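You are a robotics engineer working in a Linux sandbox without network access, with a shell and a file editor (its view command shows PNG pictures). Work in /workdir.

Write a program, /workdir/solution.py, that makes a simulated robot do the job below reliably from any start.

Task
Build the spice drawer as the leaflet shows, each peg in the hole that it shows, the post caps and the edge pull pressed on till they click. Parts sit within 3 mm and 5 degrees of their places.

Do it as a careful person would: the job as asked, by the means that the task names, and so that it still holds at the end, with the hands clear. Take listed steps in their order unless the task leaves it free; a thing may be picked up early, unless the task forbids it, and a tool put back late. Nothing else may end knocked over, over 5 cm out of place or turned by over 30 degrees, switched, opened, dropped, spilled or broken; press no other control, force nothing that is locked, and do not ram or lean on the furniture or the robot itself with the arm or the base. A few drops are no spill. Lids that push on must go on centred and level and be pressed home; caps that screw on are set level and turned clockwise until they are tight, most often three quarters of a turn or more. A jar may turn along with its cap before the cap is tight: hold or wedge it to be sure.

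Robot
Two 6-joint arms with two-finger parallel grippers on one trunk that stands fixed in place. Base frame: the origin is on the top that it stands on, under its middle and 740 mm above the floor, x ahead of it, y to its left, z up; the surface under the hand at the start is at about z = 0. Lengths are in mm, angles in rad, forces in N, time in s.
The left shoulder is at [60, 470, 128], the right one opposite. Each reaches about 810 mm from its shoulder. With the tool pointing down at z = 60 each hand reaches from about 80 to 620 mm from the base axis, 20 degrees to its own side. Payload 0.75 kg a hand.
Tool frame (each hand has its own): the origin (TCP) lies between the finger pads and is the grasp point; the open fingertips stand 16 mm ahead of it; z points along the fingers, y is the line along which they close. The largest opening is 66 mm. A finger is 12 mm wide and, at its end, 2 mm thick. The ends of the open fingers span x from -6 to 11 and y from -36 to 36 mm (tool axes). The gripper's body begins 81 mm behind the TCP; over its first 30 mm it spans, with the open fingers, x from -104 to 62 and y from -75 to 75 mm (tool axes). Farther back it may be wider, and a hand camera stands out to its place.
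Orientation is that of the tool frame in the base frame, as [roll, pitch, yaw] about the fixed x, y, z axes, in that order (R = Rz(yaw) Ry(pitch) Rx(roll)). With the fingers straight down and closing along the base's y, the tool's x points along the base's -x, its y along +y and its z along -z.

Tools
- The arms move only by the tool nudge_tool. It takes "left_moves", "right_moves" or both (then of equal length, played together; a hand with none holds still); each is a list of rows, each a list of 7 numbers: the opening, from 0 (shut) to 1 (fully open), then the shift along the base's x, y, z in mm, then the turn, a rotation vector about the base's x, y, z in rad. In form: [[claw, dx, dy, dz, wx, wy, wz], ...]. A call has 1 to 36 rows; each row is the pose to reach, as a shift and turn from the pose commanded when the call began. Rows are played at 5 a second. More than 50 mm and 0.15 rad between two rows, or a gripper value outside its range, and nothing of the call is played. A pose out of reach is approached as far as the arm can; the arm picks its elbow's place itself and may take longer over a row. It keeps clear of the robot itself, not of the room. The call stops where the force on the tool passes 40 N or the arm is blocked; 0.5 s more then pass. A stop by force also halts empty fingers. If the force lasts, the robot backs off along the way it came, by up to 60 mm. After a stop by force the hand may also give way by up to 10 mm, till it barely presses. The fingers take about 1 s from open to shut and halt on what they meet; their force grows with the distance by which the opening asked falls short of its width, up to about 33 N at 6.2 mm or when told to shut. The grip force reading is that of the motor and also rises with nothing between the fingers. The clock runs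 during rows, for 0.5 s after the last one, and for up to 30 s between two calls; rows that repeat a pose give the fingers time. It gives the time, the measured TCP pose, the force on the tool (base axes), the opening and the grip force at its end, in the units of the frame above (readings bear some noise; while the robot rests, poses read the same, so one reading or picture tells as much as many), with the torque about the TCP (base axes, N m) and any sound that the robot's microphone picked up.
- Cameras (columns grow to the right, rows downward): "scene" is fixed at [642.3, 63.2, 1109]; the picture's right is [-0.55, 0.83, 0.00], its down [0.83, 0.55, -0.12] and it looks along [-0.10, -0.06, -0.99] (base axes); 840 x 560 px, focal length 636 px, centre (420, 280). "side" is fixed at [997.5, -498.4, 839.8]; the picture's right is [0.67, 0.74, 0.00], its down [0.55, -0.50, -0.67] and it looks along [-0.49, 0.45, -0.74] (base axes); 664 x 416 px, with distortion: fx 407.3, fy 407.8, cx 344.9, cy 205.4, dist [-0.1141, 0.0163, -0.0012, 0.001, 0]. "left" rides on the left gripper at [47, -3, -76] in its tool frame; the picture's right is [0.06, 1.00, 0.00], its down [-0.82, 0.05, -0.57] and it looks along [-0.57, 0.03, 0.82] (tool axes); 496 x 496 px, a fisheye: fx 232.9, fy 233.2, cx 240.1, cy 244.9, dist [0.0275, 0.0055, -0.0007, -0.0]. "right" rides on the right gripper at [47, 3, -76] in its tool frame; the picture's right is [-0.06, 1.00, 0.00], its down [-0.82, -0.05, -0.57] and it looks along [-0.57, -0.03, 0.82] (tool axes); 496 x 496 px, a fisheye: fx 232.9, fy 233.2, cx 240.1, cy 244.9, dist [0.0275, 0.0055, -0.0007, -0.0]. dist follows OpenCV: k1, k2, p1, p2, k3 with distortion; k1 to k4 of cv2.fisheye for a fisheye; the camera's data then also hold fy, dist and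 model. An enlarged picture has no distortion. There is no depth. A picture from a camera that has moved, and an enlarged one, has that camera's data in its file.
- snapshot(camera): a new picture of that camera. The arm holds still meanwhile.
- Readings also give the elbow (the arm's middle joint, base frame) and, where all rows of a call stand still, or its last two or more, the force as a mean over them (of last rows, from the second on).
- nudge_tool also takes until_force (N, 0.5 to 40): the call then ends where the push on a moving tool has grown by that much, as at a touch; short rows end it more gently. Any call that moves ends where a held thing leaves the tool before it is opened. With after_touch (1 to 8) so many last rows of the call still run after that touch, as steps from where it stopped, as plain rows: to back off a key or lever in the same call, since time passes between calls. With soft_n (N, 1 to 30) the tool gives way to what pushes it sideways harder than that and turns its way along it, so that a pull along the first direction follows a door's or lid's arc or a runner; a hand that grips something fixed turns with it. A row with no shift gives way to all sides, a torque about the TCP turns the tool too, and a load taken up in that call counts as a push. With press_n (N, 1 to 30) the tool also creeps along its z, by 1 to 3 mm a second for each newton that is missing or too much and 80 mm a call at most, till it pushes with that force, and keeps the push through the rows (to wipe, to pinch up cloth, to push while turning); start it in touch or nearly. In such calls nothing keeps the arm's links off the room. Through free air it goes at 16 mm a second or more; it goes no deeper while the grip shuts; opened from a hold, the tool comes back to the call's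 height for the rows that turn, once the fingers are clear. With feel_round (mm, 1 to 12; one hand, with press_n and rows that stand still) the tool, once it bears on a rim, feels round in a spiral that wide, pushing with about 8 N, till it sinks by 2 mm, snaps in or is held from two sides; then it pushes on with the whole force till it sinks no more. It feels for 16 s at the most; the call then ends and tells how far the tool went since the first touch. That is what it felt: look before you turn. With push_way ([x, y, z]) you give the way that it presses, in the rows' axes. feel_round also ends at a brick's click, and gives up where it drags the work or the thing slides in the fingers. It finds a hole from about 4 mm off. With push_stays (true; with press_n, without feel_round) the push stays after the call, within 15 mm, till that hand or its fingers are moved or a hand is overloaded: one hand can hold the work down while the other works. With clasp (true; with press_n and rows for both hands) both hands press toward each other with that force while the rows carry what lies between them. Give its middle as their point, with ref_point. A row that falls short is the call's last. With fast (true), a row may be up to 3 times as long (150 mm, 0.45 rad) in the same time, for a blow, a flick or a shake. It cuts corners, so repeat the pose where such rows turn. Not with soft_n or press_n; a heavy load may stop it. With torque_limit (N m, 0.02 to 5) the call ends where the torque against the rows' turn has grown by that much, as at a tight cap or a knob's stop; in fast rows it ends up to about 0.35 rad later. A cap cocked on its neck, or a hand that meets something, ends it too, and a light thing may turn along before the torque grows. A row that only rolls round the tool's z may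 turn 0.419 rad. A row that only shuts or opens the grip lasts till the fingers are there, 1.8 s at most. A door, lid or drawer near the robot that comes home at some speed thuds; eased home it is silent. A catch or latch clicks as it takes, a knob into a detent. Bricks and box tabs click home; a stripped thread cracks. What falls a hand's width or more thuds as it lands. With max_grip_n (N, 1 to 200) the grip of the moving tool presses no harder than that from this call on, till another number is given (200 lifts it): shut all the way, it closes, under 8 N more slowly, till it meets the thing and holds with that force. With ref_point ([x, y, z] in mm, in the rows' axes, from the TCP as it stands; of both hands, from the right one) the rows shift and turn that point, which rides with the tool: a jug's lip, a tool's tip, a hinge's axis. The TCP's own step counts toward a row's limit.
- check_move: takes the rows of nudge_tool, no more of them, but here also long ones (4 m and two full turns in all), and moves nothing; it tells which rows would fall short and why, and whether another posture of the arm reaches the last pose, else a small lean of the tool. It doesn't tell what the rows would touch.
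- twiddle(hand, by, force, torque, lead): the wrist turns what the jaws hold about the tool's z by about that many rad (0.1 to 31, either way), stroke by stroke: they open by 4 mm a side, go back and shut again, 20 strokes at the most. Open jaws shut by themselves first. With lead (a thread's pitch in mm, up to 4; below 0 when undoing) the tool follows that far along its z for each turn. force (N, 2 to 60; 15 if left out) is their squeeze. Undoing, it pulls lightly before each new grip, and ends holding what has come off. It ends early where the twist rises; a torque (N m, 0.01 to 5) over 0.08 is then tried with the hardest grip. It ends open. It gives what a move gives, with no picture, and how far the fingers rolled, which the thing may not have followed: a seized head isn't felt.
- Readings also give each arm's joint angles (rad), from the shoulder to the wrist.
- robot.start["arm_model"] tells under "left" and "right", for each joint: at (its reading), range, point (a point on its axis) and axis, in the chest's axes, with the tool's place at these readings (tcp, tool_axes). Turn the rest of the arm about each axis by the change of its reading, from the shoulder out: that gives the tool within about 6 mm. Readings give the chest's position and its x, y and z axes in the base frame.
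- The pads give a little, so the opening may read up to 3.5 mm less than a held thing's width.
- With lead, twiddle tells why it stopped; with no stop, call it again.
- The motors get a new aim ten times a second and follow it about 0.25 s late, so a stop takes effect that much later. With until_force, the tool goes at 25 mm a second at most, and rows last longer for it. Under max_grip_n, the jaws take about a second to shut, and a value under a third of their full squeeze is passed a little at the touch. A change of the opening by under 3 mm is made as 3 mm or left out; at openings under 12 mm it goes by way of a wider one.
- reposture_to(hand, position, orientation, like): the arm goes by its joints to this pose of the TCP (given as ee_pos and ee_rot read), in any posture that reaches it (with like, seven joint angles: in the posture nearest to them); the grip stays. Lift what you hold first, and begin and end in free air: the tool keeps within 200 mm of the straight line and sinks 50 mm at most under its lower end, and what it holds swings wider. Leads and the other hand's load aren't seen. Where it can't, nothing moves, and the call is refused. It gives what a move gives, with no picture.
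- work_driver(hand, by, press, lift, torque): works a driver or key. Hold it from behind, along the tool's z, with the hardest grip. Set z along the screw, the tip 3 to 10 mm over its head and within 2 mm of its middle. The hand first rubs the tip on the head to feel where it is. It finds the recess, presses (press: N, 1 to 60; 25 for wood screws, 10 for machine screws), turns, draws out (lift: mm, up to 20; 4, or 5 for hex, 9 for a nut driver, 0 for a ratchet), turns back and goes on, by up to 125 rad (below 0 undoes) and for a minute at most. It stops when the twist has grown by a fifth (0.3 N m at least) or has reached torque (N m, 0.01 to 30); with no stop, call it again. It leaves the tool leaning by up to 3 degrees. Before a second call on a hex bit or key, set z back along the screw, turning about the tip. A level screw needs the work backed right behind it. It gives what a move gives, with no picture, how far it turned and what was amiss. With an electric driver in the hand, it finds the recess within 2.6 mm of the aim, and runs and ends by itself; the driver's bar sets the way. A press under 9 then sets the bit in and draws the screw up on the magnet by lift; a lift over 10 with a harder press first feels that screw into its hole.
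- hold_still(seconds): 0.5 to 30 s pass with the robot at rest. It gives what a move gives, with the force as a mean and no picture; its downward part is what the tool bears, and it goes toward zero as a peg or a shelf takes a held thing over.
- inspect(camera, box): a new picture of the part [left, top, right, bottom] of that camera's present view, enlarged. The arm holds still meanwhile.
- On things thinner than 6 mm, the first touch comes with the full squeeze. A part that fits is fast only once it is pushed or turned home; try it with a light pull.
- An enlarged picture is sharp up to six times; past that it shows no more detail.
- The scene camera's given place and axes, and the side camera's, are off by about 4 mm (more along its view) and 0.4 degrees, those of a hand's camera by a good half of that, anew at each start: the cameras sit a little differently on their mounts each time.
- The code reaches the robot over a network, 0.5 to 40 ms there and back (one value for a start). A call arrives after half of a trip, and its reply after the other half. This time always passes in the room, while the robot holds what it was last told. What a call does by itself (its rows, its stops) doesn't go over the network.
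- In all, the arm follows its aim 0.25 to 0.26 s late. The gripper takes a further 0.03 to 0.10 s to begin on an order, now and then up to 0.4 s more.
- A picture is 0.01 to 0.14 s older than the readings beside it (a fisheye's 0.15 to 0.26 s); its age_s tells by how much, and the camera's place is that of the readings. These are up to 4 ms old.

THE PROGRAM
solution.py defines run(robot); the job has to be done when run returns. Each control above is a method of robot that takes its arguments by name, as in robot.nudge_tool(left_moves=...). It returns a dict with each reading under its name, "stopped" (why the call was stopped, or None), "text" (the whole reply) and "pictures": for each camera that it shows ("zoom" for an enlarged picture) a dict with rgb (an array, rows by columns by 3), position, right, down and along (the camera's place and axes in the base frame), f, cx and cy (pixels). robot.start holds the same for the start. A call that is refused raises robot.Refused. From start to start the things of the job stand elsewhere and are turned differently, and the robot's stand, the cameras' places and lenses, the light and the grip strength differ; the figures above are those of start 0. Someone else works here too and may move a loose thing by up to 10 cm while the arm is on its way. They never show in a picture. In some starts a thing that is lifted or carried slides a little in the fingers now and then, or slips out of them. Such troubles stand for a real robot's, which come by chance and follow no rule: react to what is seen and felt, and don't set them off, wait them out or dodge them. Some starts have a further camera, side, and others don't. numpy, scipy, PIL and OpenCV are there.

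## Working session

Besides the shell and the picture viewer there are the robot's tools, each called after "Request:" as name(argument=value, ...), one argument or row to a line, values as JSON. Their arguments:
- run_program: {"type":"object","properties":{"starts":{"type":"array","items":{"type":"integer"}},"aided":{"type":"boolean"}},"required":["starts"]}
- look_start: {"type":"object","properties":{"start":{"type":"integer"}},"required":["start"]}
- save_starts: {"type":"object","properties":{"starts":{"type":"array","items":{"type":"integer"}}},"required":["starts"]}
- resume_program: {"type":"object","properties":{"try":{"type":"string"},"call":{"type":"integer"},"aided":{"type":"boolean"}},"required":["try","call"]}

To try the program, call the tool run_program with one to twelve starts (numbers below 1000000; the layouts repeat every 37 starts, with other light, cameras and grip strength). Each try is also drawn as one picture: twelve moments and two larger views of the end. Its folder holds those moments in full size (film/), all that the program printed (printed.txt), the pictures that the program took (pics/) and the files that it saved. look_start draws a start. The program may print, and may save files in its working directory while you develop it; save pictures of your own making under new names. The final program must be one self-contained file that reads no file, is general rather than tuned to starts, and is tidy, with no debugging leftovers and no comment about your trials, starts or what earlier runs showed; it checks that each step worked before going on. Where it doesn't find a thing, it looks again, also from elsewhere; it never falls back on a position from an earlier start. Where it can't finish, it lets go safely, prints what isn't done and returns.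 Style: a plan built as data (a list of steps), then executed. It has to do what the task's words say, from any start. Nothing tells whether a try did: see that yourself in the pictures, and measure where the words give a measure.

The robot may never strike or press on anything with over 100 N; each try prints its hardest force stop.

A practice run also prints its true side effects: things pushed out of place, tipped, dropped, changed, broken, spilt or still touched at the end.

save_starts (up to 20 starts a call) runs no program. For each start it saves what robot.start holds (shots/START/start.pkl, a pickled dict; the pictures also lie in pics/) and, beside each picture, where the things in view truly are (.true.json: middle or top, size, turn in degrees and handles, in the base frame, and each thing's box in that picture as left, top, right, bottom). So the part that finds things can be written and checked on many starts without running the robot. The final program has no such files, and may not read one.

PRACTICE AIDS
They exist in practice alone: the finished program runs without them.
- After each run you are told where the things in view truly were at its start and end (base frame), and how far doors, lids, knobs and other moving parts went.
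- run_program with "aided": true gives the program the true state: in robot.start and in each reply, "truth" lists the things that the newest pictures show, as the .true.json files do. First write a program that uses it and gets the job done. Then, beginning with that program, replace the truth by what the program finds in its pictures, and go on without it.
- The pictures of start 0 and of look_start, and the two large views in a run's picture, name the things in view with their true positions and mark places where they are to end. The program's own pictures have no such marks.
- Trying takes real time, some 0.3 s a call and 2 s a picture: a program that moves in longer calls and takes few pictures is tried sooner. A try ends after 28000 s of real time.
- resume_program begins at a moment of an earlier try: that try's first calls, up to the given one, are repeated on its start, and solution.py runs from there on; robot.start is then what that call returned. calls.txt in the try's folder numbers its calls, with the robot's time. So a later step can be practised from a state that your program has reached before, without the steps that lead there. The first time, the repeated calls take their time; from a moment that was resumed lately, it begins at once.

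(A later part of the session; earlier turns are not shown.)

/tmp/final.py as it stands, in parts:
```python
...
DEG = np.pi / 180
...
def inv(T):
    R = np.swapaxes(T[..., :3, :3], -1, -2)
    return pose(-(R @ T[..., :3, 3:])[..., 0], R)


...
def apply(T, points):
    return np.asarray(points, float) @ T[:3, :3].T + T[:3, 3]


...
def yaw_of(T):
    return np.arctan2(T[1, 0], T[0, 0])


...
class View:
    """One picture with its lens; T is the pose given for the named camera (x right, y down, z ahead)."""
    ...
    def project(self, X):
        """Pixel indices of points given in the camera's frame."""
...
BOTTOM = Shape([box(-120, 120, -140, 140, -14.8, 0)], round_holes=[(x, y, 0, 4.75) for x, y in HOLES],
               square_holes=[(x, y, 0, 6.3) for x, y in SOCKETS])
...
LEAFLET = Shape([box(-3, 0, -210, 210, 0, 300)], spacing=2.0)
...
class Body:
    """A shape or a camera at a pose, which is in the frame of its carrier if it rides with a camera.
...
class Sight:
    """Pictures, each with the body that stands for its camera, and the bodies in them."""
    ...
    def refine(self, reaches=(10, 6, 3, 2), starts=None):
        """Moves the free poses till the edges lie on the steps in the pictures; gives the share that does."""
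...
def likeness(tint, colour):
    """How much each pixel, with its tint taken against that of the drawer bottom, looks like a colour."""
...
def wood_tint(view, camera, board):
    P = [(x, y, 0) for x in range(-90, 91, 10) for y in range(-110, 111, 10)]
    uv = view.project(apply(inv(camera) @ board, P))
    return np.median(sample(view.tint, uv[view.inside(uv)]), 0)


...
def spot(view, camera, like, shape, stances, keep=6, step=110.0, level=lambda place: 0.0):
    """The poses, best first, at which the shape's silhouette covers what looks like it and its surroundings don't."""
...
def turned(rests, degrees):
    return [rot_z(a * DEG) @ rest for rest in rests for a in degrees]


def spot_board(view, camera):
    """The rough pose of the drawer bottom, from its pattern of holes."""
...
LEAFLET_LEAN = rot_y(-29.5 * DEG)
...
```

View /workdir/v/a.jpg

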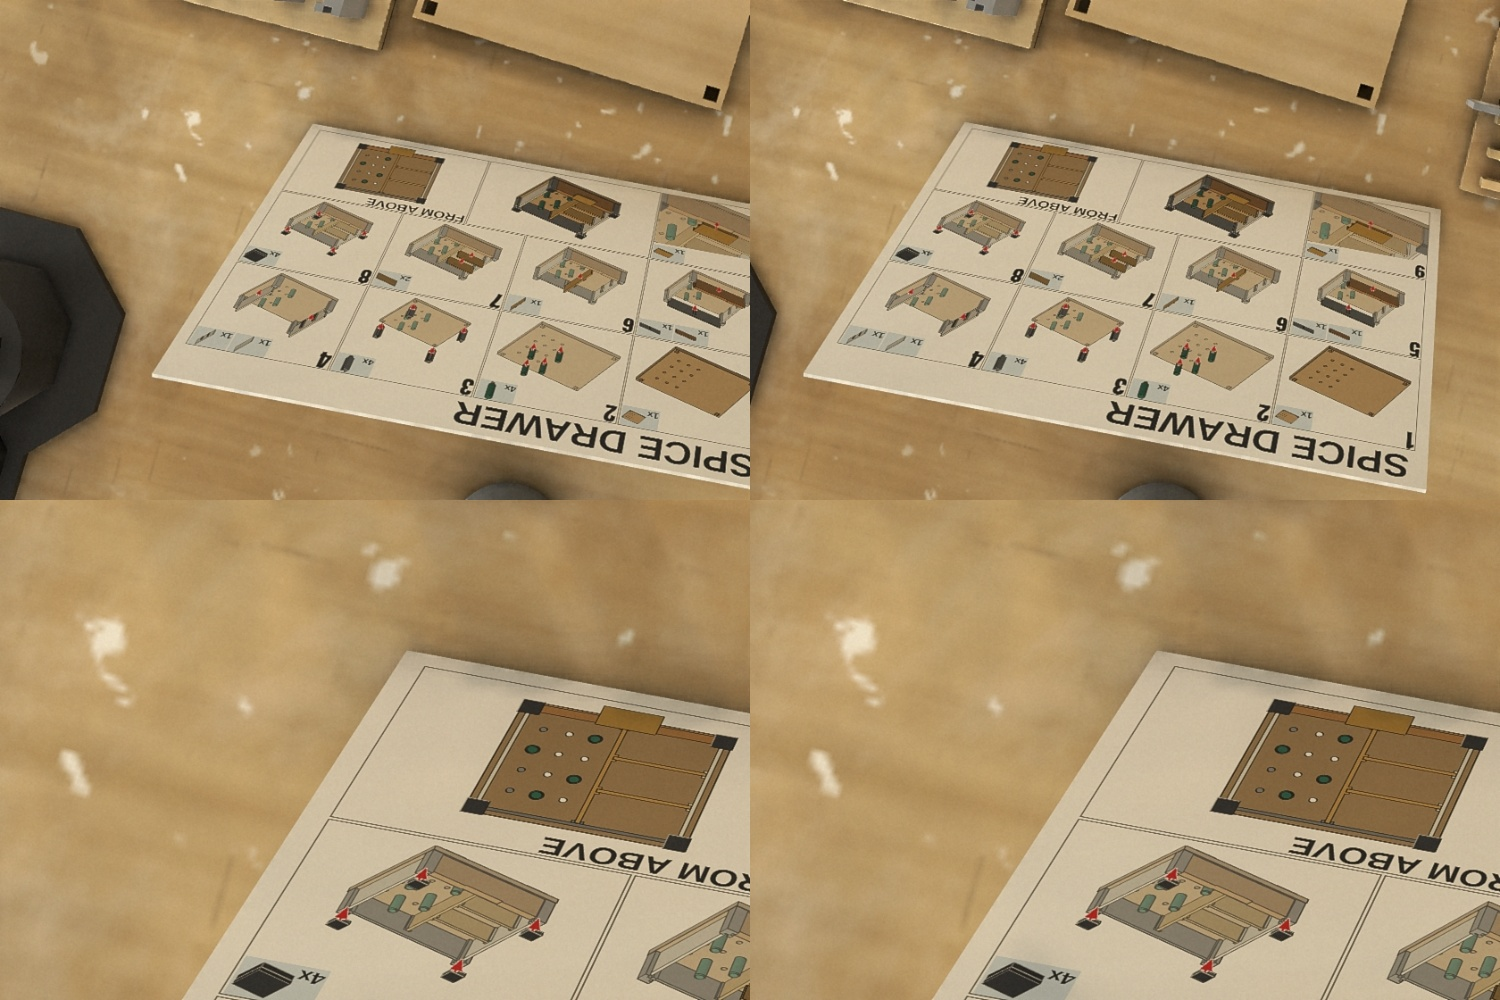

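```bash
cd /workdir && cat > lf1.py <<'EOF'
from rp import *
run='runs/068_start1026/pics/'
def load(n,cam='scene'):
    d=json.load(open(run+n+'.json')); d['rgb']=cv2.imread(run+n+'.png')[...,::-1]; return View(cam,d)
v=load('007_scene'); z=load('008_zoom')
board=Body(BOTTOM,spot_board(v,v.T),(20,20,.01,.01,.01,5)); Sight({v:Body(None,v.T)},[board]).refine((5,3))
scene=Body(None,v.T,(4,4,8,.4,.4,.4)); print(Sight({z:scene},[board]).refine((12,6,3,2)),board.T[:3,3])
wood=wood_tint(z,scene.T,board.T); print(wood.round(2).tolist())
v=load('009_scene')
like=likeness(v.tint-wood,'grey')
rough=spot(v,scene.T,like,LEAFLET,turned([LEAFLET_LEAN],range(-15,16,3)),6)
im=np.hstack([v.rgb[...,::-1].copy(),cv2.cvtColor((like*255).astype(np.uint8),cv2.COLOR_GRAY2BGR)])
for s,T in rough:
    print(round(s,3),T[:3,3],yaw_of(T)/DEG)
for s,T in rough[:2]:
    uv=v.project(apply(inv(scene.T)@T,LEAFLET.corners)); h=cv2.convexHull(uv.astype(np.int32))
    cv2.polylines(im,[h,h+[840,0]],True,(0,0,255),1)
cv2.imwrite('v/a.jpg',im)
t=v.tint-wood
for p in [(200,480),(440,500),(300,400),(100,380),(650,480),(400,100)]: print(p,t[p[1],p[0]].round(2).tolist())
EOF
./py lf1.py
```

```text
0.9144616606455727 [524.7  51.9  22. ]
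[0.18000000715255737, -0.36000001430511475, 5.099999904632568]
0.508 [301.7 124.3   0. ] 6.0
0.491 [298.3  35.2   0. ] -3.0
0.479 [302.7  48.5   0. ] 3.0
0.473 [289.4  88.3   0. ] 6.0
0.466 [305.2 117.3   0. ] 0.0
0.428 [288.  128.6   0. ] 12.0
(200, 480) [-0.11999999731779099, 0.2199999988079071, 0.14000000059604645]
(440, 500) [-0.10999999940395355, 0.20000000298023224, 0.14000000059604645]
(300, 400) [-0.10999999940395355, 0.20999999344348907, 0.10000000149011612]
(100, 380) [0.03999999910593033, -0.05000000074505806, -0.20999999344348907]
(650, 480) [-0.019999999552965164, 0.019999999552965164, -0.10999999940395355]
(400, 100) [-0.05000000074505806, 0.18000000715255737, 0.09000000357627869]
```

View /workdir/v/a.jpg

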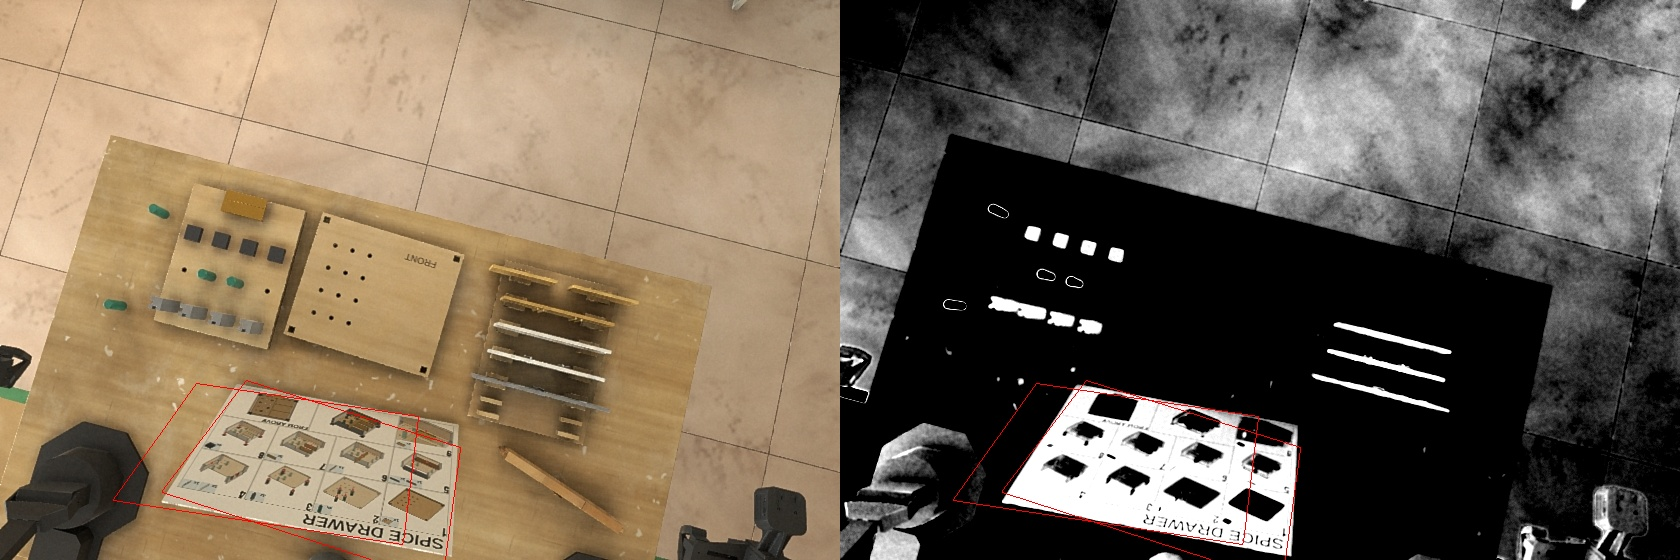

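```bash
cd /workdir && R=runs/068_start1035; wc -l $R/calls.txt; ls $R/pics/*.png | xargs -n1 basename | tail -175 | tr '\n' ' '; echo; sed -n 590,700p $R/calls.txt | tr '\n' ';'
```

```text
763 runs/068_start1035/calls.txt
488_scene.png 489_zoom.png 490_zoom.png 491_zoom.png 492_zoom.png 493_zoom.png 494_zoom.png 495_zoom.png 496_zoom.png 497_scene.png 498_zoom.png 499_zoom.png 500_zoom.png 501_zoom.png 502_zoom.png 503_zoom.png 504_scene.png 505_zoom.png 506_zoom.png 507_zoom.png 508_zoom.png 511_right.png 512_zoom.png 513_zoom.png 517_right.png 518_zoom.png 519_zoom.png 523_left.png 524_zoom.png 525_zoom.png 530_right.png 531_zoom.png 533_right.png 534_zoom.png 542_left.png 543_zoom.png 545_left.png 546_zoom.png 558_left.png 559_zoom.png 560_right.png 561_zoom.png 564_left.png 565_zoom.png 566_right.png 567_zoom.png 575_left.png 576_zoom.png 577_right.png 578_zoom.png 580_left.png 581_zoom.png 582_right.png 583_zoom.png 588_left.png 589_zoom.png 590_right.png 591_zoom.png 594_zoom.png 597_left.png 598_zoom.png 600_left.png 601_zoom.png 613_right.png 614_zoom.png 616_right.png 617_zoom.png 628_right.png 629_zoom.png 630_left.png 631_zoom.png 634_right.png 635_zoom.png 636_left.png 637_zoom.png 648_right.png 649_zoom.png 650_left.png 651_zoom.png 659_right.png 660_zoom.png 661_left.png 662_zoom.png 664_right.png 665_zoom.png 666_left.png 667_zoom.png 671_right.png 672_zoom.png 673_left.png 674_zoom.png 677_zoom.png 681_zoom.png 682_zoom.png 683_zoom.png 684_zoom.png 685_zoom.png 686_zoom.png 687_zoom.png 688_zoom.png 691_zoom.png 692_zoom.png 693_zoom.png 694_zoom.png 695_zoom.png 696_zoom.png 697_zoom.png 698_zoom.png 701_zoom.png 702_zoom.png 703_zoom.png 704_zoom.png 705_zoom.png 706_zoom.png 707_zoom.png 709_zoom.png 712_zoom.png 713_zoom.png 714_zoom.png 715_zoom.png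 716_zoom.png 717_zoom.png 718_zoom.png 719_zoom.png 722_zoom.png 723_zoom.png 724_zoom.png 725_zoom.png 726_zoom.png 727_zoom.png 728_zoom.png 729_zoom.png 733_left.png 734_zoom.png 738_right.png 739_zoom.png 753_zoom.png 754_scene.png 755_zoom.png 756_zoom.png 757_zoom.png 758_zoom.png 759_zoom.png 760_zoom.png 761_zoom.png 762_zoom.png 763_zoom.png 764_zoom.png 767_left.png 768_zoom.png 772_right.png 773_zoom.png 788_zoom.png 789_zoom.png 790_zoom.png 791_zoom.png 792_zoom.png 793_zoom.png 794_zoom.png 797_zoom.png 798_zoom.png 799_zoom.png 800_zoom.png 801_zoom.png 802_zoom.png 803_zoom.png 804_zoom.png 807_zoom.png 808_zoom.png 809_zoom.png 810_zoom.png 811_zoom.png 812_zoom.png 813_zoom.png 814_zoom.png 
590 951.0 s nudge_tool;591 952.4 s nudge_tool;592 953.7 s nudge_tool;593 955.0 s nudge_tool;594 956.4 s nudge_tool;595 957.7 s nudge_tool;596 959.7 s nudge_tool;597 961.2 s nudge_tool;598 962.5 s nudge_tool;599 962.5 s snapshot;600 962.6 s inspect;601 962.6 s snapshot;602 962.6 s inspect;603 965.7 s nudge_tool;604 967.0 s nudge_tool;605 968.4 s nudge_tool;606 969.7 s nudge_tool;607 971.0 s nudge_tool;608 972.4 s nudge_tool;609 973.9 s nudge_tool;610 974.0 s snapshot;611 974.0 s inspect;612 974.0 s snapshot;613 974.0 s inspect;614 977.2 s nudge_tool;615 977.2 s snapshot;616 977.2 s inspect;617 977.2 s snapshot;618 977.3 s inspect;619 980.3 s nudge_tool;620 981.6 s nudge_tool;621 983.8 s nudge_tool;622 983.8 s snapshot;623 983.8 s inspect;624 983.8 s snapshot;625 983.9 s inspect;626 991.1 s nudge_tool;627 997.0 s nudge_tool;628 997.0 s inspect;629 1017.3 s nudge_tool;630 1018.6 s nudge_tool;631 1018.6 s inspect;632 1019.0 s inspect;633 1019.8 s inspect;634 1020.4 s inspect;635 1020.7 s inspect;636 1020.9 s inspect;637 1021.1 s inspect;638 1021.2 s inspect;639 1041.6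 s nudge_tool;640 1042.9 s nudge_tool;641 1042.9 s inspect;642 1043.4 s inspect;643 1044.3 s inspect;644 1044.9 s inspect;645 1045.2 s inspect;646 1045.4 s inspect;647 1045.6 s inspect;648 1045.8 s inspect;649 1067.0 s nudge_tool;650 1068.3 s nudge_tool;651 1068.3 s inspect;652 1068.8 s inspect;653 1069.6 s inspect;654 1070.3 s inspect;655 1070.5 s inspect;656 1070.8 s inspect;657 1071.0 s inspect;658 1071.2 s inspect;659 1091.8 s nudge_tool;660 1093.2 s nudge_tool;661 1093.2 s inspect;662 1093.7 s inspect;663 1094.5 s inspect;664 1095.1 s inspect;665 1095.3 s inspect;666 1095.6 s inspect;667 1095.7 s inspect;668 1095.9 s inspect;669 1115.9 s nudge_tool;670 1117.2 s nudge_tool;671 1117.2 s inspect;672 1117.7 s inspect;673 1118.6 s inspect;674 1119.2 s inspect;675 1119.5 s inspect;676 1119.7 s inspect;677 1119.9 s inspect;678 1120.1 s inspect;679 1142.8 s nudge_tool;680 1148.3 s nudge_tool;681 1148.4 s snapshot;682 1148.4 s inspect;683 1152.8 s nudge_tool;684 1154.2 s nudge_tool;685 1158.1 s nudge_tool;686 1158.1 s snapshot;687 1158.2 s inspect;688 1162.5 s nudge_tool;689 1164.2 s nudge_tool;690 1166.0 s nudge_tool;691 1167.7 s nudge_tool;692 1170.0 s nudge_tool;693 1172.4 s nudge_tool;694 1174.8 s nudge_tool;695 1177.1 s nudge_tool;696 1178.5 s nudge_tool;697 1181.2 s nudge_tool;698 1183.8 s nudge_tool;699 1189.3 s nudge_tool;700 1194.3 s nudge_tool;
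```

```bash
cd /workdir && ./py -c "
import cv2,numpy as np
ns=['631_zoom','637_zoom','651_zoom','662_zoom','667_zoom','674_zoom','629_zoom','635_zoom','649_zoom','660_zoom','665_zoom','672_zoom','664_right','671_right','673_left','677_zoom','755_zoom','814_zoom']
ims=[cv2.putText(cv2.resize(cv2.imread('runs/068_start1035/pics/%s.png'%n),(330,330)),n,(4,16),0,.55,(0,0,255),2) for n in ns]
cv2.imwrite('v/a.jpg',np.vstack([np.hstack(ims[i:i+6]) for i in (0,6,12)]))"; sed -n 575,590p runs/068_start1035/calls.txt | tr '\n' ';'
```

```text
575 925.5 s nudge_tool;576 930.4 s nudge_tool;577 935.4 s nudge_tool;578 936.8 s nudge_tool;579 943.0 s nudge_tool;580 943.0 s snapshot;581 943.0 s inspect;582 943.0 s snapshot;583 943.1 s inspect;584 946.6 s nudge_tool;585 948.0 s nudge_tool;586 948.0 s snapshot;587 948.0 s inspect;588 948.0 s snapshot;589 948.1 s inspect;590 951.0 s nudge_tool;
```

View /workdir/v/a.jpg

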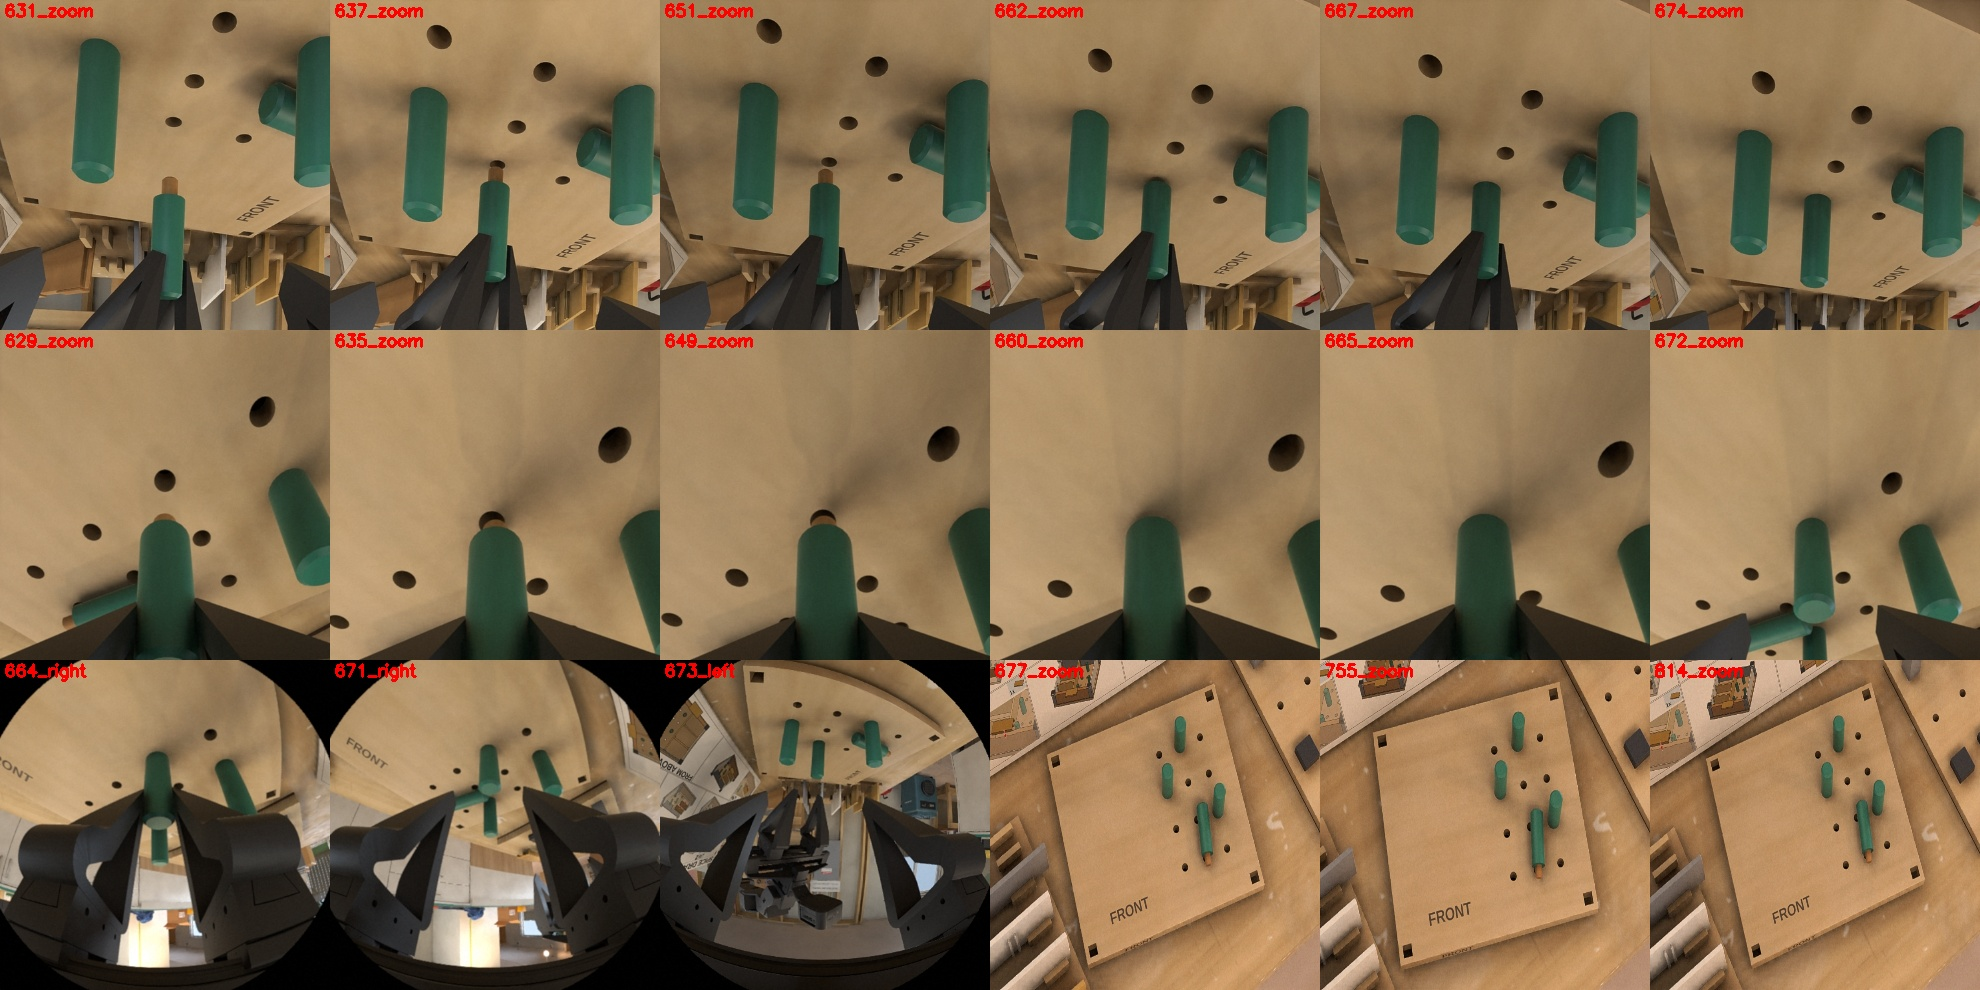

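```bash
cd /workdir && ls runs/068_start1035/pics/*.png | xargs -n1 basename | sed 's/.png//' | awk -F_ '$1>=395 && $1<=500' | tr '\n' ' '; echo; sed -n 395,460p runs/068_start1035/calls.txt | tr '\n' ';'
```

```text
395_left 396_zoom 397_right 398_zoom 407_left 408_zoom 409_right 410_zoom 412_left 413_zoom 414_right 415_zoom 419_left 420_zoom 421_right 422_zoom 425_zoom 429_left 430_zoom 432_left 433_zoom 441_left 442_zoom 443_right 444_zoom 447_left 448_zoom 449_right 450_zoom 459_left 460_zoom 461_right 462_zoom 464_left 465_zoom 466_right 467_zoom 471_left 472_zoom 473_right 474_zoom 479_zoom 480_zoom 481_zoom 482_zoom 483_zoom 484_zoom 485_zoom 486_zoom 487_zoom 488_scene 489_zoom 490_zoom 491_zoom 492_zoom 493_zoom 494_zoom 495_zoom 496_zoom 497_scene 498_zoom 499_zoom 500_zoom 
395 669.5 s nudge_tool;396 670.2 s nudge_tool;397 676.0 s nudge_tool;398 676.0 s snapshot;399 676.0 s inspect;400 676.1 s snapshot;401 676.1 s inspect;402 680.0 s nudge_tool;403 681.4 s nudge_tool;404 681.4 s snapshot;405 681.4 s inspect;406 681.4 s snapshot;407 681.5 s inspect;408 684.5 s nudge_tool;409 685.9 s nudge_tool;410 687.2 s nudge_tool;411 688.5 s nudge_tool;412 689.9 s nudge_tool;413 691.2 s nudge_tool;414 693.4 s nudge_tool;415 693.4 s snapshot;416 693.4 s inspect;417 693.4 s snapshot;418 693.5 s inspect;419 696.5 s nudge_tool;420 696.5 s snapshot;421 696.5 s inspect;422 696.6 s snapshot;423 696.6 s inspect;424 699.2 s nudge_tool;425 700.6 s nudge_tool;426 702.7 s nudge_tool;427 702.7 s snapshot;428 702.8 s inspect;429 702.8 s snapshot;430 702.8 s inspect;431 705.9 s nudge_tool;432 707.2 s nudge_tool;433 713.6 s nudge_tool;434 718.7 s nudge_tool;435 718.8 s inspect;436 719.1 s inspect;437 719.9 s inspect;438 720.5 s inspect;439 720.7 s inspect;440 721.0 s inspect;441 721.1 s inspect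;442 721.2 s inspect;443 721.5 s inspect;444 721.7 s snapshot;445 722.1 s inspect;446 722.3 s inspect;447 722.6 s inspect;448 722.9 s inspect;449 723.1 s inspect;450 723.4 s inspect;451 723.7 s inspect;452 723.9 s inspect;453 724.0 s snapshot;454 724.4 s inspect;455 724.7 s inspect;456 724.9 s inspect;457 725.2 s inspect;458 725.4 s inspect;459 725.7 s inspect;460 725.8 s snapshot;
```

```bash
cd /workdir && ./py -c "
import cv2,numpy as np
ns=['442_zoom','448_zoom','460_zoom','465_zoom','472_zoom','471_left','444_zoom','450_zoom','462_zoom','467_zoom','474_zoom','473_right','464_left','466_right','479_zoom','425_zoom','422_zoom','420_zoom']
ims=[cv2.putText(cv2.resize(cv2.imread('runs/068_start1035/pics/%s.png'%n),(330,330)),n,(4,16),0,.55,(0,0,255),2) for n in ns]
cv2.imwrite('v/a.jpg',np.vstack([np.hstack(ims[i:i+6]) for i in (0,6,12)]))"
```

```text
(no output)
```

View /workdir/v/a.jpg

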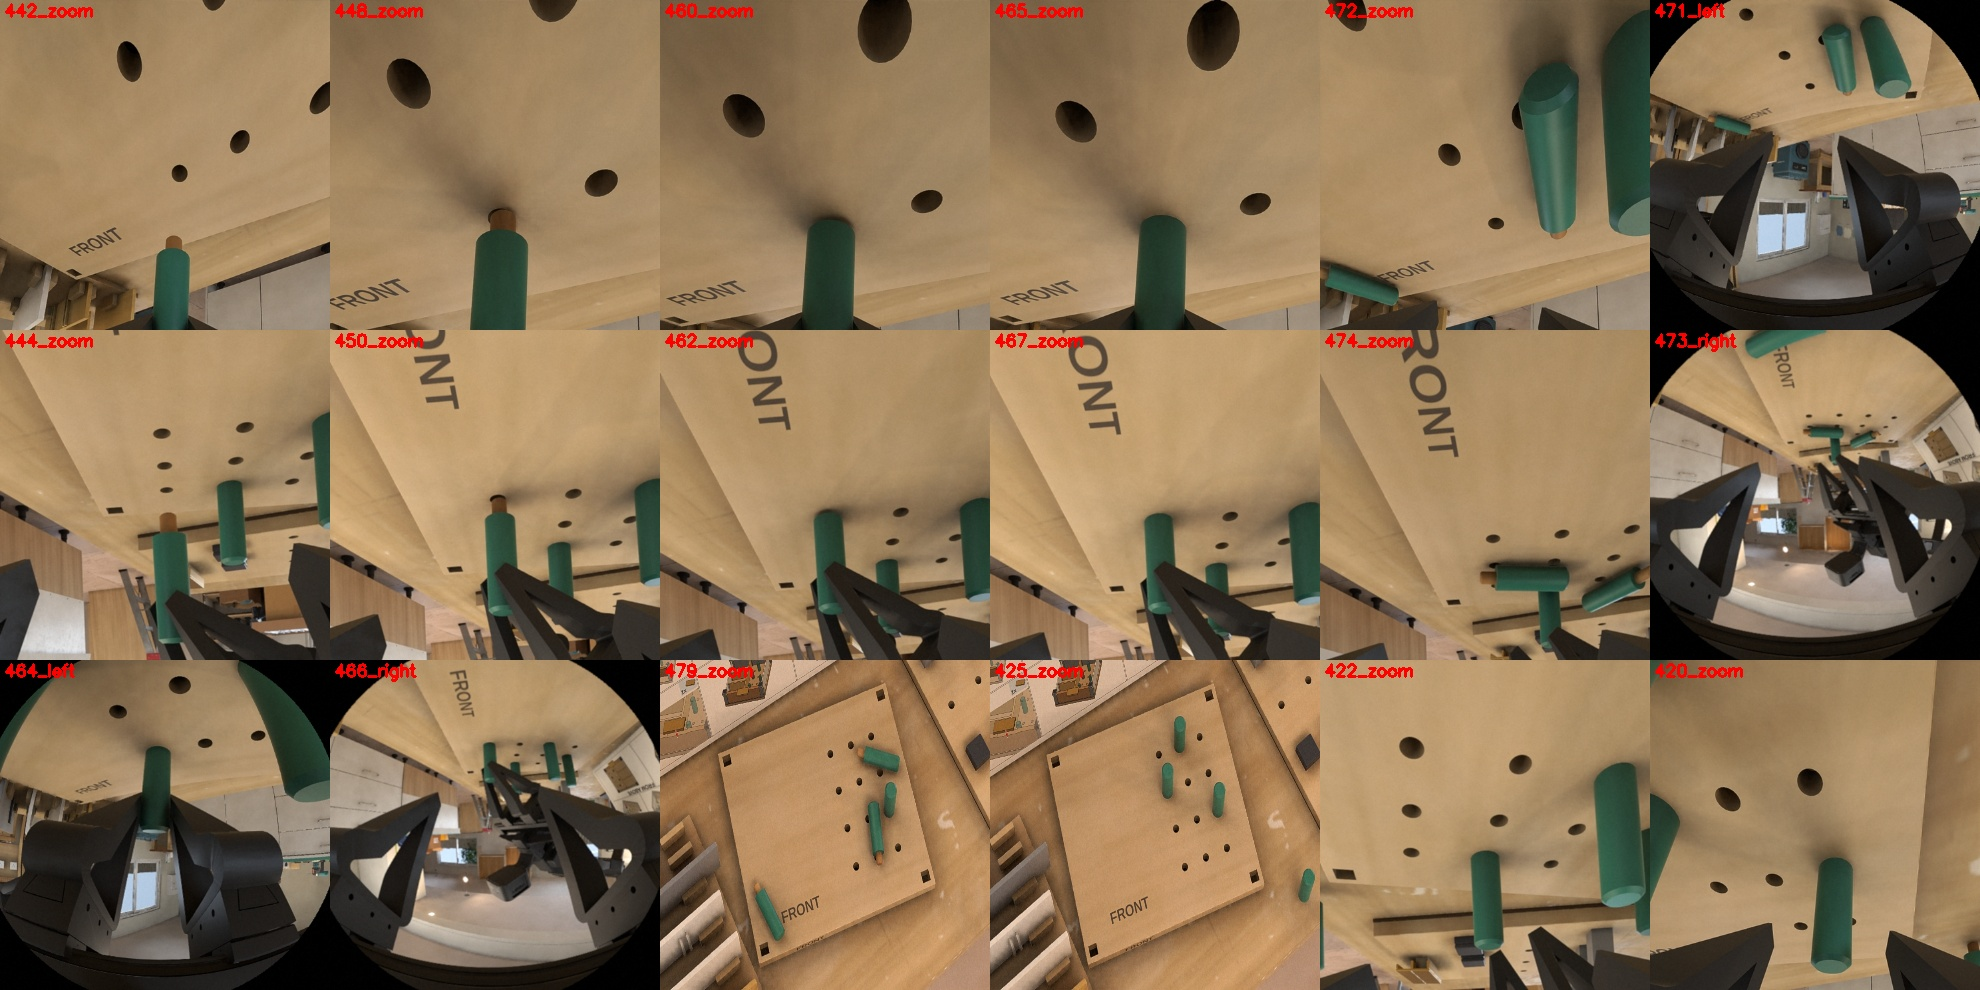

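```bash
cd /workdir && cat > solution.py <<'EOF'
import numpy as np
def show(r,tag):
    print(tag, {k:r.get(k) for k in ('time','left_ee_pos','left_ee_rot','left_wrist_force','left_torque','left_width','left_grasp_force','stopped')}, [l for l in r['text'].splitlines() if 'heard' in l])
def truth(robot):
    r=robot.snapshot(camera='scene')
    for t in r['truth']:
        if 'peg' in str(t.get('name',t)) or 'bottom' in str(t.get('name',t)): print('   ',{k:v for k,v in t.items() if k not in('box','size')})
def run(robot):
    show(robot.start,'start'); 
    r=robot.nudge_tool(left_moves=[[44/66,0,0,0,0,0,0]]*2); show(r,'open'); truth(robot)
EOF
```

```text
(no output)
```

Request:
resume_program(
  try="068_start1035",
  call=424,
  aided=true,
)

```text
start 1035: the program ran to its end; ended at 701 s after 2 calls; force stops 0; side effects: none; picture: runs/069_start1035/film.png
truly, at the start (base frame, mm): drawer bottom middle [496.0, -40.0, 11.0], turned 92.0 degrees; corner post middle [403.0, 191.0, 52.0], turned 91.0 degrees; corner post middle [402.0, 245.0, 52.0], turned 91.0 degrees; corner post middle [401.0, 299.0, 52.0], turned 91.0 degrees; corner post middle [400.0, 353.0, 52.0], turned 91.0 degrees; jar peg middle [413.0, 433.0, 34.0], turned -109.0 degrees; jar peg middle [472.0, 245.0, 41.0], turned 91.0 degrees; jar peg middle [471.0, 299.0, 41.0], turned 91.0 degrees; jar peg middle [664.0, 98.0, 34.0], turned 159.0 degrees; short divider middle [625.0, -410.0, 36.0], turned 90.0 degrees; short divider middle [625.0, -260.0, 36.0], turned 90.0 degrees; long divider middle [572.0, -335.0, 36.0], turned 90.0 degrees; plain side panel middle [525.0, -335.0, 44.0], turned 90.0 degrees; ribbed side panel middle [478.0, -335.0, 44.0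], turned 90.0 degrees; back panel middle [428.0, -335.0, 44.0], turned 90.0 degrees; oak front panel middle [291.0, -389.0, 40.0], turned -127.0 degrees
truly, at the end (base frame, mm): drawer bottom middle [473.0, -51.0, 11.0], turned 75.0 degrees; corner post middle [403.0, 191.0, 52.0], turned 91.0 degrees; corner post middle [402.0, 245.0, 52.0], turned 91.0 degrees; corner post middle [401.0, 299.0, 52.0], turned 91.0 degrees; corner post middle [400.0, 353.0, 52.0], turned 91.0 degrees; jar peg middle [521.0, 37.0, 44.0], turned 19.0 degrees; jar peg middle [426.0, 27.0, 44.0], turned -26.0 degrees; jar peg middle [461.0, -17.0, 44.0], turned 139.0 degrees; jar peg middle [523.0, -4.0, 33.0], turned -138.0 degrees; short divider middle [625.0, -410.0, 36.0], turned 90.0 degrees; short divider middle [625.0, -260.0, 36.0], turned 90.0 degrees; long divider middle [572.0, -335.0, 36.0], turned 90.0 degrees; plain side panel middle [525.0, -335.0, 44.0], turned 90.0 degrees; ribbed side panel middle [478.0, -335.0, 44.0], turned 90.0 degrees; back panel middle [429.0, -335.0, 44.0], turned 90.0 degrees; oak front panel middle [291.0, -389.0, 40.0], turned -127.0 degrees
start {'time': 699.2, 'left_ee_pos': [537.2, -44.2, 68.9], 'left_ee_rot': [3.114, 0.766, 2.335], 'left_wrist_force': [2.0, -1.2, 1.3], 'left_torque': [0.08, 0.04, 0.02], 'left_width': 16.4, 'left_grasp_force': 33.8, 'stopped': None} []
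open {'time': 700.6, 'left_ee_pos': [537.1, -44.2, 68.6], 'left_ee_rot': [3.115, 0.766, 2.337], 'left_wrist_force': [0.6, 0.0, 0.8], 'left_torque': [0.05, 0.06, 0.07], 'left_width': 44.3, 'left_grasp_force': 0.1, 'stopped': None} []
    {'name': 'drawer bottom', 'centre': [473.0, -51.0, 11.0], 'yaw': 75.0, 'tilt': 0, 'foot_top_z': [0.0, 22.0]}
    {'name': 'jar peg', 'centre': [521.0, 36.0, 44.0], 'yaw': 19.0, 'tilt': 3, 'foot_top_z': [10.0, 78.0]}
    {'name': 'jar peg', 'centre': [426.0, 26.0, 44.0], 'yaw': -26.0, 'tilt': 4, 'foot_top_z': [10.0, 78.0]}
    {'name': 'jar peg', 'centre': [461.0, -17.0, 44.0], 'yaw': 138.0, 'tilt': 2, 'foot_top_z': [10.0, 78.0]}
    {'name': 'jar peg', 'centre': [522.0, -4.0, 32.0], 'yaw': -139.0, 'tilt': 90, 'foot_top_z': [19.0, 44.0]}
```

```bash
cd /workdir && cat > solution.py <<'EOF'
import numpy as np
def show(r,tag):
    print(tag, {k[5:]:r.get(k) for k in ('left_ee_pos','left_wrist_force','left_width','left_grasp_force')}, r['stopped'] if 'stopped' in r else '', [l for l in r['text'].splitlines() if 'heard' in l])
def truth(robot):
    r=robot.snapshot(camera='scene')
    print('   ',[(t['centre'],t['yaw'],t['tilt']) for t in r['truth'] if 'peg' in t['name'] or 'bottom' in t['name']])
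def run(robot):
    show(robot.start,'start'); truth(robot)
    for n in (15,6,2):
        r=robot.nudge_tool(left_moves=[[0,0,0,0,0,0,0]]*2,max_grip_n=n); show(r,'grip %d'%n); truth(robot)
    for w in (20,24,44):
        r=robot.nudge_tool(left_moves=[[w/66,0,0,0,0,0,0]]*2); show(r,'open %d'%w); truth(robot)
EOF
```

```text
(no output)
```

Request:
resume_program(
  try="068_start1035",
  call=424,
  aided=true,
)

```text
start 1035: the program ran to its end; ended at 705 s after 13 calls; force stops 0; side effects: none; picture: runs/070_start1035/film.png
truly, at the start (base frame, mm): drawer bottom middle [496.0, -40.0, 11.0], turned 92.0 degrees; corner post middle [403.0, 191.0, 52.0], turned 91.0 degrees; corner post middle [402.0, 245.0, 52.0], turned 91.0 degrees; corner post middle [401.0, 299.0, 52.0], turned 91.0 degrees; corner post middle [400.0, 353.0, 52.0], turned 91.0 degrees; jar peg middle [413.0, 433.0, 34.0], turned -109.0 degrees; jar peg middle [472.0, 245.0, 41.0], turned 91.0 degrees; jar peg middle [471.0, 299.0, 41.0], turned 91.0 degrees; jar peg middle [664.0, 98.0, 34.0], turned 159.0 degrees; short divider middle [625.0, -410.0, 36.0], turned 90.0 degrees; short divider middle [625.0, -260.0, 36.0], turned 90.0 degrees; long divider middle [572.0, -335.0, 36.0], turned 90.0 degrees; plain side panel middle [525.0, -335.0, 44.0], turned 90.0 degrees; ribbed side panel middle [478.0, -335.0, 44.0], turned 90.0 degrees; back panel middle [428.0, -335.0, 44.0], turned 90.0 degrees; oak front panel middle [291.0, -389.0, 40.0], turned -127.0 degrees
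truly, at the end (base frame, mm): drawer bottom middle [473.0, -53.0, 11.0], turned 75.0 degrees; corner post middle [403.0, 191.0, 52.0], turned 91.0 degrees; corner post middle [402.0, 245.0, 52.0], turned 91.0 degrees; corner post middle [401.0, 299.0, 52.0], turned 91.0 degrees; corner post middle [400.0, 353.0, 52.0], turned 91.0 degrees; jar peg middle [519.0, 36.0, 44.0], turned -2.0 degrees; jar peg middle [425.0, 26.0, 44.0], turned -90.0 degrees; jar peg middle [459.0, -18.0, 44.0], turned 179.0 degrees; jar peg middle [544.0, -41.0, 44.0], turned 151.0 degrees; short divider middle [625.0, -410.0, 36.0], turned 90.0 degrees; short divider middle [625.0, -260.0, 36.0], turned 90.0 degrees; long divider middle [572.0, -335.0, 36.0], turned 90.0 degrees; plain side panel middle [525.0, -335.0, 44.0], turned 90.0 degrees; ribbed side panel middle [478.0, -335.0, 44.0], turned 90.0 degrees; back panel middle [429.0, -335.0, 44.0], turned 90.0 degrees; oak front panel middle [291.0, -389.0, 40.0], turned -127.0 degrees
start {'ee_pos': [537.2, -44.2, 68.9], 'wrist_force': [2.0, -1.2, 1.3], 'width': 16.4, 'grasp_force': 33.8} None []
    [([473.0, -53.0, 11.0], 75.0, 0), ([519.0, 36.0, 44.0], -2.0, 0), ([425.0, 26.0, 44.0], -90.0, 0), ([459.0, -18.0, 44.0], 179.0, 0), ([543.0, -40.0, 44.0], 152.0, 2)]
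grip 15 {'ee_pos': [537.2, -44.3, 68.9], 'wrist_force': [0.1, 0.5, 2.4], 'width': 16.6, 'grasp_force': 17.7} None []
    [([473.0, -53.0, 11.0], 75.0, 0), ([519.0, 36.0, 44.0], -2.0, 0), ([425.0, 26.0, 44.0], -90.0, 0), ([459.0, -18.0, 44.0], 179.0, 0), ([543.0, -40.0, 44.0], 152.0, 2)]
grip 6 {'ee_pos': [537.5, -44.8, 68.6], 'wrist_force': [3.1, -3.3, 3.2], 'width': 17.0, 'grasp_force': 7.6} None []
    [([473.0, -53.0, 11.0], 75.0, 0), ([519.0, 36.0, 44.0], -2.0, 0), ([425.0, 26.0, 44.0], -90.0, 0), ([459.0, -18.0, 44.0], 179.0, 0), ([544.0, -41.0, 44.0], 151.0, 1)]
grip 2 {'ee_pos': [537.0, -44.3, 68.4], 'wrist_force': [-1.1, 1.5, 1.9], 'width': 17.2, 'grasp_force': 4.1} None []
    [([473.0, -53.0, 11.0], 75.0, 0), ([519.0, 36.0, 44.0], -2.0, 0), ([425.0, 26.0, 44.0], -90.0, 0), ([459.0, -18.0, 44.0], 179.0, 0), ([543.0, -40.0, 44.0], 151.0, 2)]
open 20 {'ee_pos': [536.6, -44.2, 68.1], 'wrist_force': [1.4, -2.4, 1.0], 'width': 20.4, 'grasp_force': 0.1} None []
    [([473.0, -53.0, 11.0], 75.0, 0), ([519.0, 36.0, 44.0], -2.0, 0), ([425.0, 26.0, 44.0], -90.0, 0), ([459.0, -18.0, 44.0], 179.0, 0), ([544.0, -41.0, 44.0], 151.0, 0)]
open 24 {'ee_pos': [536.4, -44.3, 67.9], 'wrist_force': [0.2, -0.5, 0.5], 'width': 24.4, 'grasp_force': 0.0} None []
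    [([473.0, -53.0, 11.0], 75.0, 0), ([519.0, 36.0, 44.0], -2.0, 0), ([425.0, 26.0, 44.0], -90.0, 0), ([459.0, -18.0, 44.0], 179.0, 0), ([544.0, -41.0, 44.0], 151.0, 0)]
open 44 {'ee_pos': [536.3, -44.3, 67.6], 'wrist_force': [0.6, -1.4, 0.7], 'width': 44.3, 'grasp_force': 0.0} None []
    [([473.0, -53.0, 11.0], 75.0, 0), ([519.0, 36.0, 44.0], -2.0, 0), ([425.0, 26.0, 44.0], -90.0, 0), ([459.0, -18.0, 44.0], 179.0, 0), ([544.0, -41.0, 44.0], 151.0, 0)]
```

```bash
cd /workdir && cat > solution.py <<'EOF'
import numpy as np
from scipy.spatial.transform import Rotation as Ro
def truth(robot):
    r=robot.snapshot(camera='scene')
    return np.array([t['centre']+[t['yaw'],t['tilt']] for t in r['truth'] if 'peg' in t['name'] or 'bottom' in t['name']])
def run(robot):
    cur=np.zeros(6)
    def go(w,to,rows=2,**k):
        nonlocal cur
        d=np.r_[to[:3]-cur[:3],(Ro.from_rotvec(to[3:])*Ro.from_rotvec(cur[3:]).inv()).as_rotvec()]; cur=to.copy()
        r=robot.nudge_tool(left_moves=[[w/66,*d.tolist()]]*rows,**k)
        if r['stopped']: print('STOP',r['stopped'])
        return r
    for mode in ('gentle','abrupt'):
        rng=np.random.default_rng(1); out=[]
        for k in range(30):
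            if k or mode=='abrupt':
                go(44,np.zeros(6),max_grip_n=200); go(0,np.zeros(6))
                go(0,np.r_[rng.uniform(-5,5,2),rng.uniform(-3,0),rng.uniform(-.02,.02,3)],4)
            a=truth(robot)
            if mode=='gentle': go(0,cur,max_grip_n=2)
            go(44,cur); b=truth(robot)
            jolt=np.abs(a-b)[:4].max() if a.shape==b.shape else -1
            out.append('%d/%d'%(a[-1,4],jolt))
            if a.shape!=b.shape or b[1:,4].max()>20:
                print(mode,'tilt/jolt',' '.join(out),'EJECTED'); return
        print(mode,'tilt/jolt',' '.join(out))
EOF
```

```text
(no output)
```

Request:
resume_program(
  try="068_start1035",
  call=424,
  aided=true,
)

```text
start 1035: the program ran to its end; ended at 702 s after 4 calls; force stops 0; side effects: none; picture: runs/071_start1035/film.png
truly, at the start (base frame, mm): drawer bottom middle [496.0, -40.0, 11.0], turned 92.0 degrees; corner post middle [403.0, 191.0, 52.0], turned 91.0 degrees; corner post middle [402.0, 245.0, 52.0], turned 91.0 degrees; corner post middle [401.0, 299.0, 52.0], turned 91.0 degrees; corner post middle [400.0, 353.0, 52.0], turned 91.0 degrees; jar peg middle [413.0, 433.0, 34.0], turned -109.0 degrees; jar peg middle [472.0, 245.0, 41.0], turned 91.0 degrees; jar peg middle [471.0, 299.0, 41.0], turned 91.0 degrees; jar peg middle [664.0, 98.0, 34.0], turned 159.0 degrees; short divider middle [625.0, -410.0, 36.0], turned 90.0 degrees; short divider middle [625.0, -260.0, 36.0], turned 90.0 degrees; long divider middle [572.0, -335.0, 36.0], turned 90.0 degrees; plain side panel middle [525.0, -335.0, 44.0], turned 90.0 degrees; ribbed side panel middle [478.0, -335.0, 44.0], turned 90.0 degrees; back panel middle [428.0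, -335.0, 44.0], turned 90.0 degrees; oak front panel middle [291.0, -389.0, 40.0], turned -127.0 degrees
truly, at the end (base frame, mm): drawer bottom middle [473.0, -53.0, 11.0], turned 75.0 degrees; corner post middle [403.0, 191.0, 52.0], turned 91.0 degrees; corner post middle [402.0, 245.0, 52.0], turned 91.0 degrees; corner post middle [401.0, 299.0, 52.0], turned 91.0 degrees; corner post middle [400.0, 353.0, 52.0], turned 91.0 degrees; jar peg middle [512.0, 33.0, 44.0], turned 59.0 degrees; jar peg middle [426.0, 10.0, 62.0], turned -95.0 degrees; jar peg middle [460.0, -18.0, 44.0], turned 177.0 degrees; jar peg middle [516.0, -10.0, 31.0], turned -98.0 degrees; short divider middle [625.0, -410.0, 36.0], turned 90.0 degrees; short divider middle [625.0, -260.0, 36.0], turned 90.0 degrees; long divider middle [572.0, -335.0, 36.0], turned 90.0 degrees; plain side panel middle [525.0, -335.0, 44.0], turned 90.0 degrees; ribbed side panel middle [478.0, -335.0, 44.0], turned 90.0 degrees; back panel middle [429.0, -335.0, 44.0], turned 90.0 degrees; oak front panel middle [291.0, -389.0, 40.0], turned -127.0 degrees
gentle tilt/jolt 2/61 EJECTED
```

```bash
cd /workdir && cat > exp_rel.py <<'EOF'
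import numpy as np
from scipy.spatial.transform import Rotation as Ro
def tr(r):
    return np.array([t['centre']+[t['yaw'],t['tilt']] for t in r['truth'] if 'peg' in t['name'] or 'bottom' in t['name']])
def run(robot):
    cur=np.zeros(6)
    def go(w,to,rows=2,**k):
        nonlocal cur
        d=np.r_[to[:3]-cur[:3],(Ro.from_rotvec(to[3:])*Ro.from_rotvec(cur[3:]).inv()).as_rotvec()]; cur=to.copy()
        r=robot.nudge_tool(left_moves=[[w/66,*d.tolist()]]*rows,**k)
        if r['stopped']: print('STOP',r['stopped'])
        return r
    robot.snapshot(camera='scene')
    for n in (15,6,2): go(0,cur,max_grip_n=n)
    for w in (20,24,44): r=go(w,cur)
    print(tr(r).tolist())
    for mode in MODES:
        rng=np.random.default_rng(SEED); out=[]
        for k in range(N):
            go(44,np.zeros(6),max_grip_n=200); go(0,np.zeros(6))
            a=tr(go(0,np.r_[rng.uniform(-5,5,2),rng.uniform(-3,0),rng.uniform(-.02,.02,3)],4))
            if mode=='steps': go(20.5,cur)
            b=tr(go(44,cur))
            jolt=np.abs(a-b)[:4].max() if a.shape==b.shape else -1
            out.append('%d/%d'%(a[-1,4],jolt))
            if a.shape!=b.shape or b[1:,4].max()>20:
                print(mode,'tilt/jolt',' '.join(out),'EJECTED',a.tolist()); return
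        print(mode,'tilt/jolt',' '.join(out))
EOF
(cat exp_rel.py; echo "MODES=['steps','abrupt'];N=50;SEED=1") > solution.py
```

```text
(no output)
```

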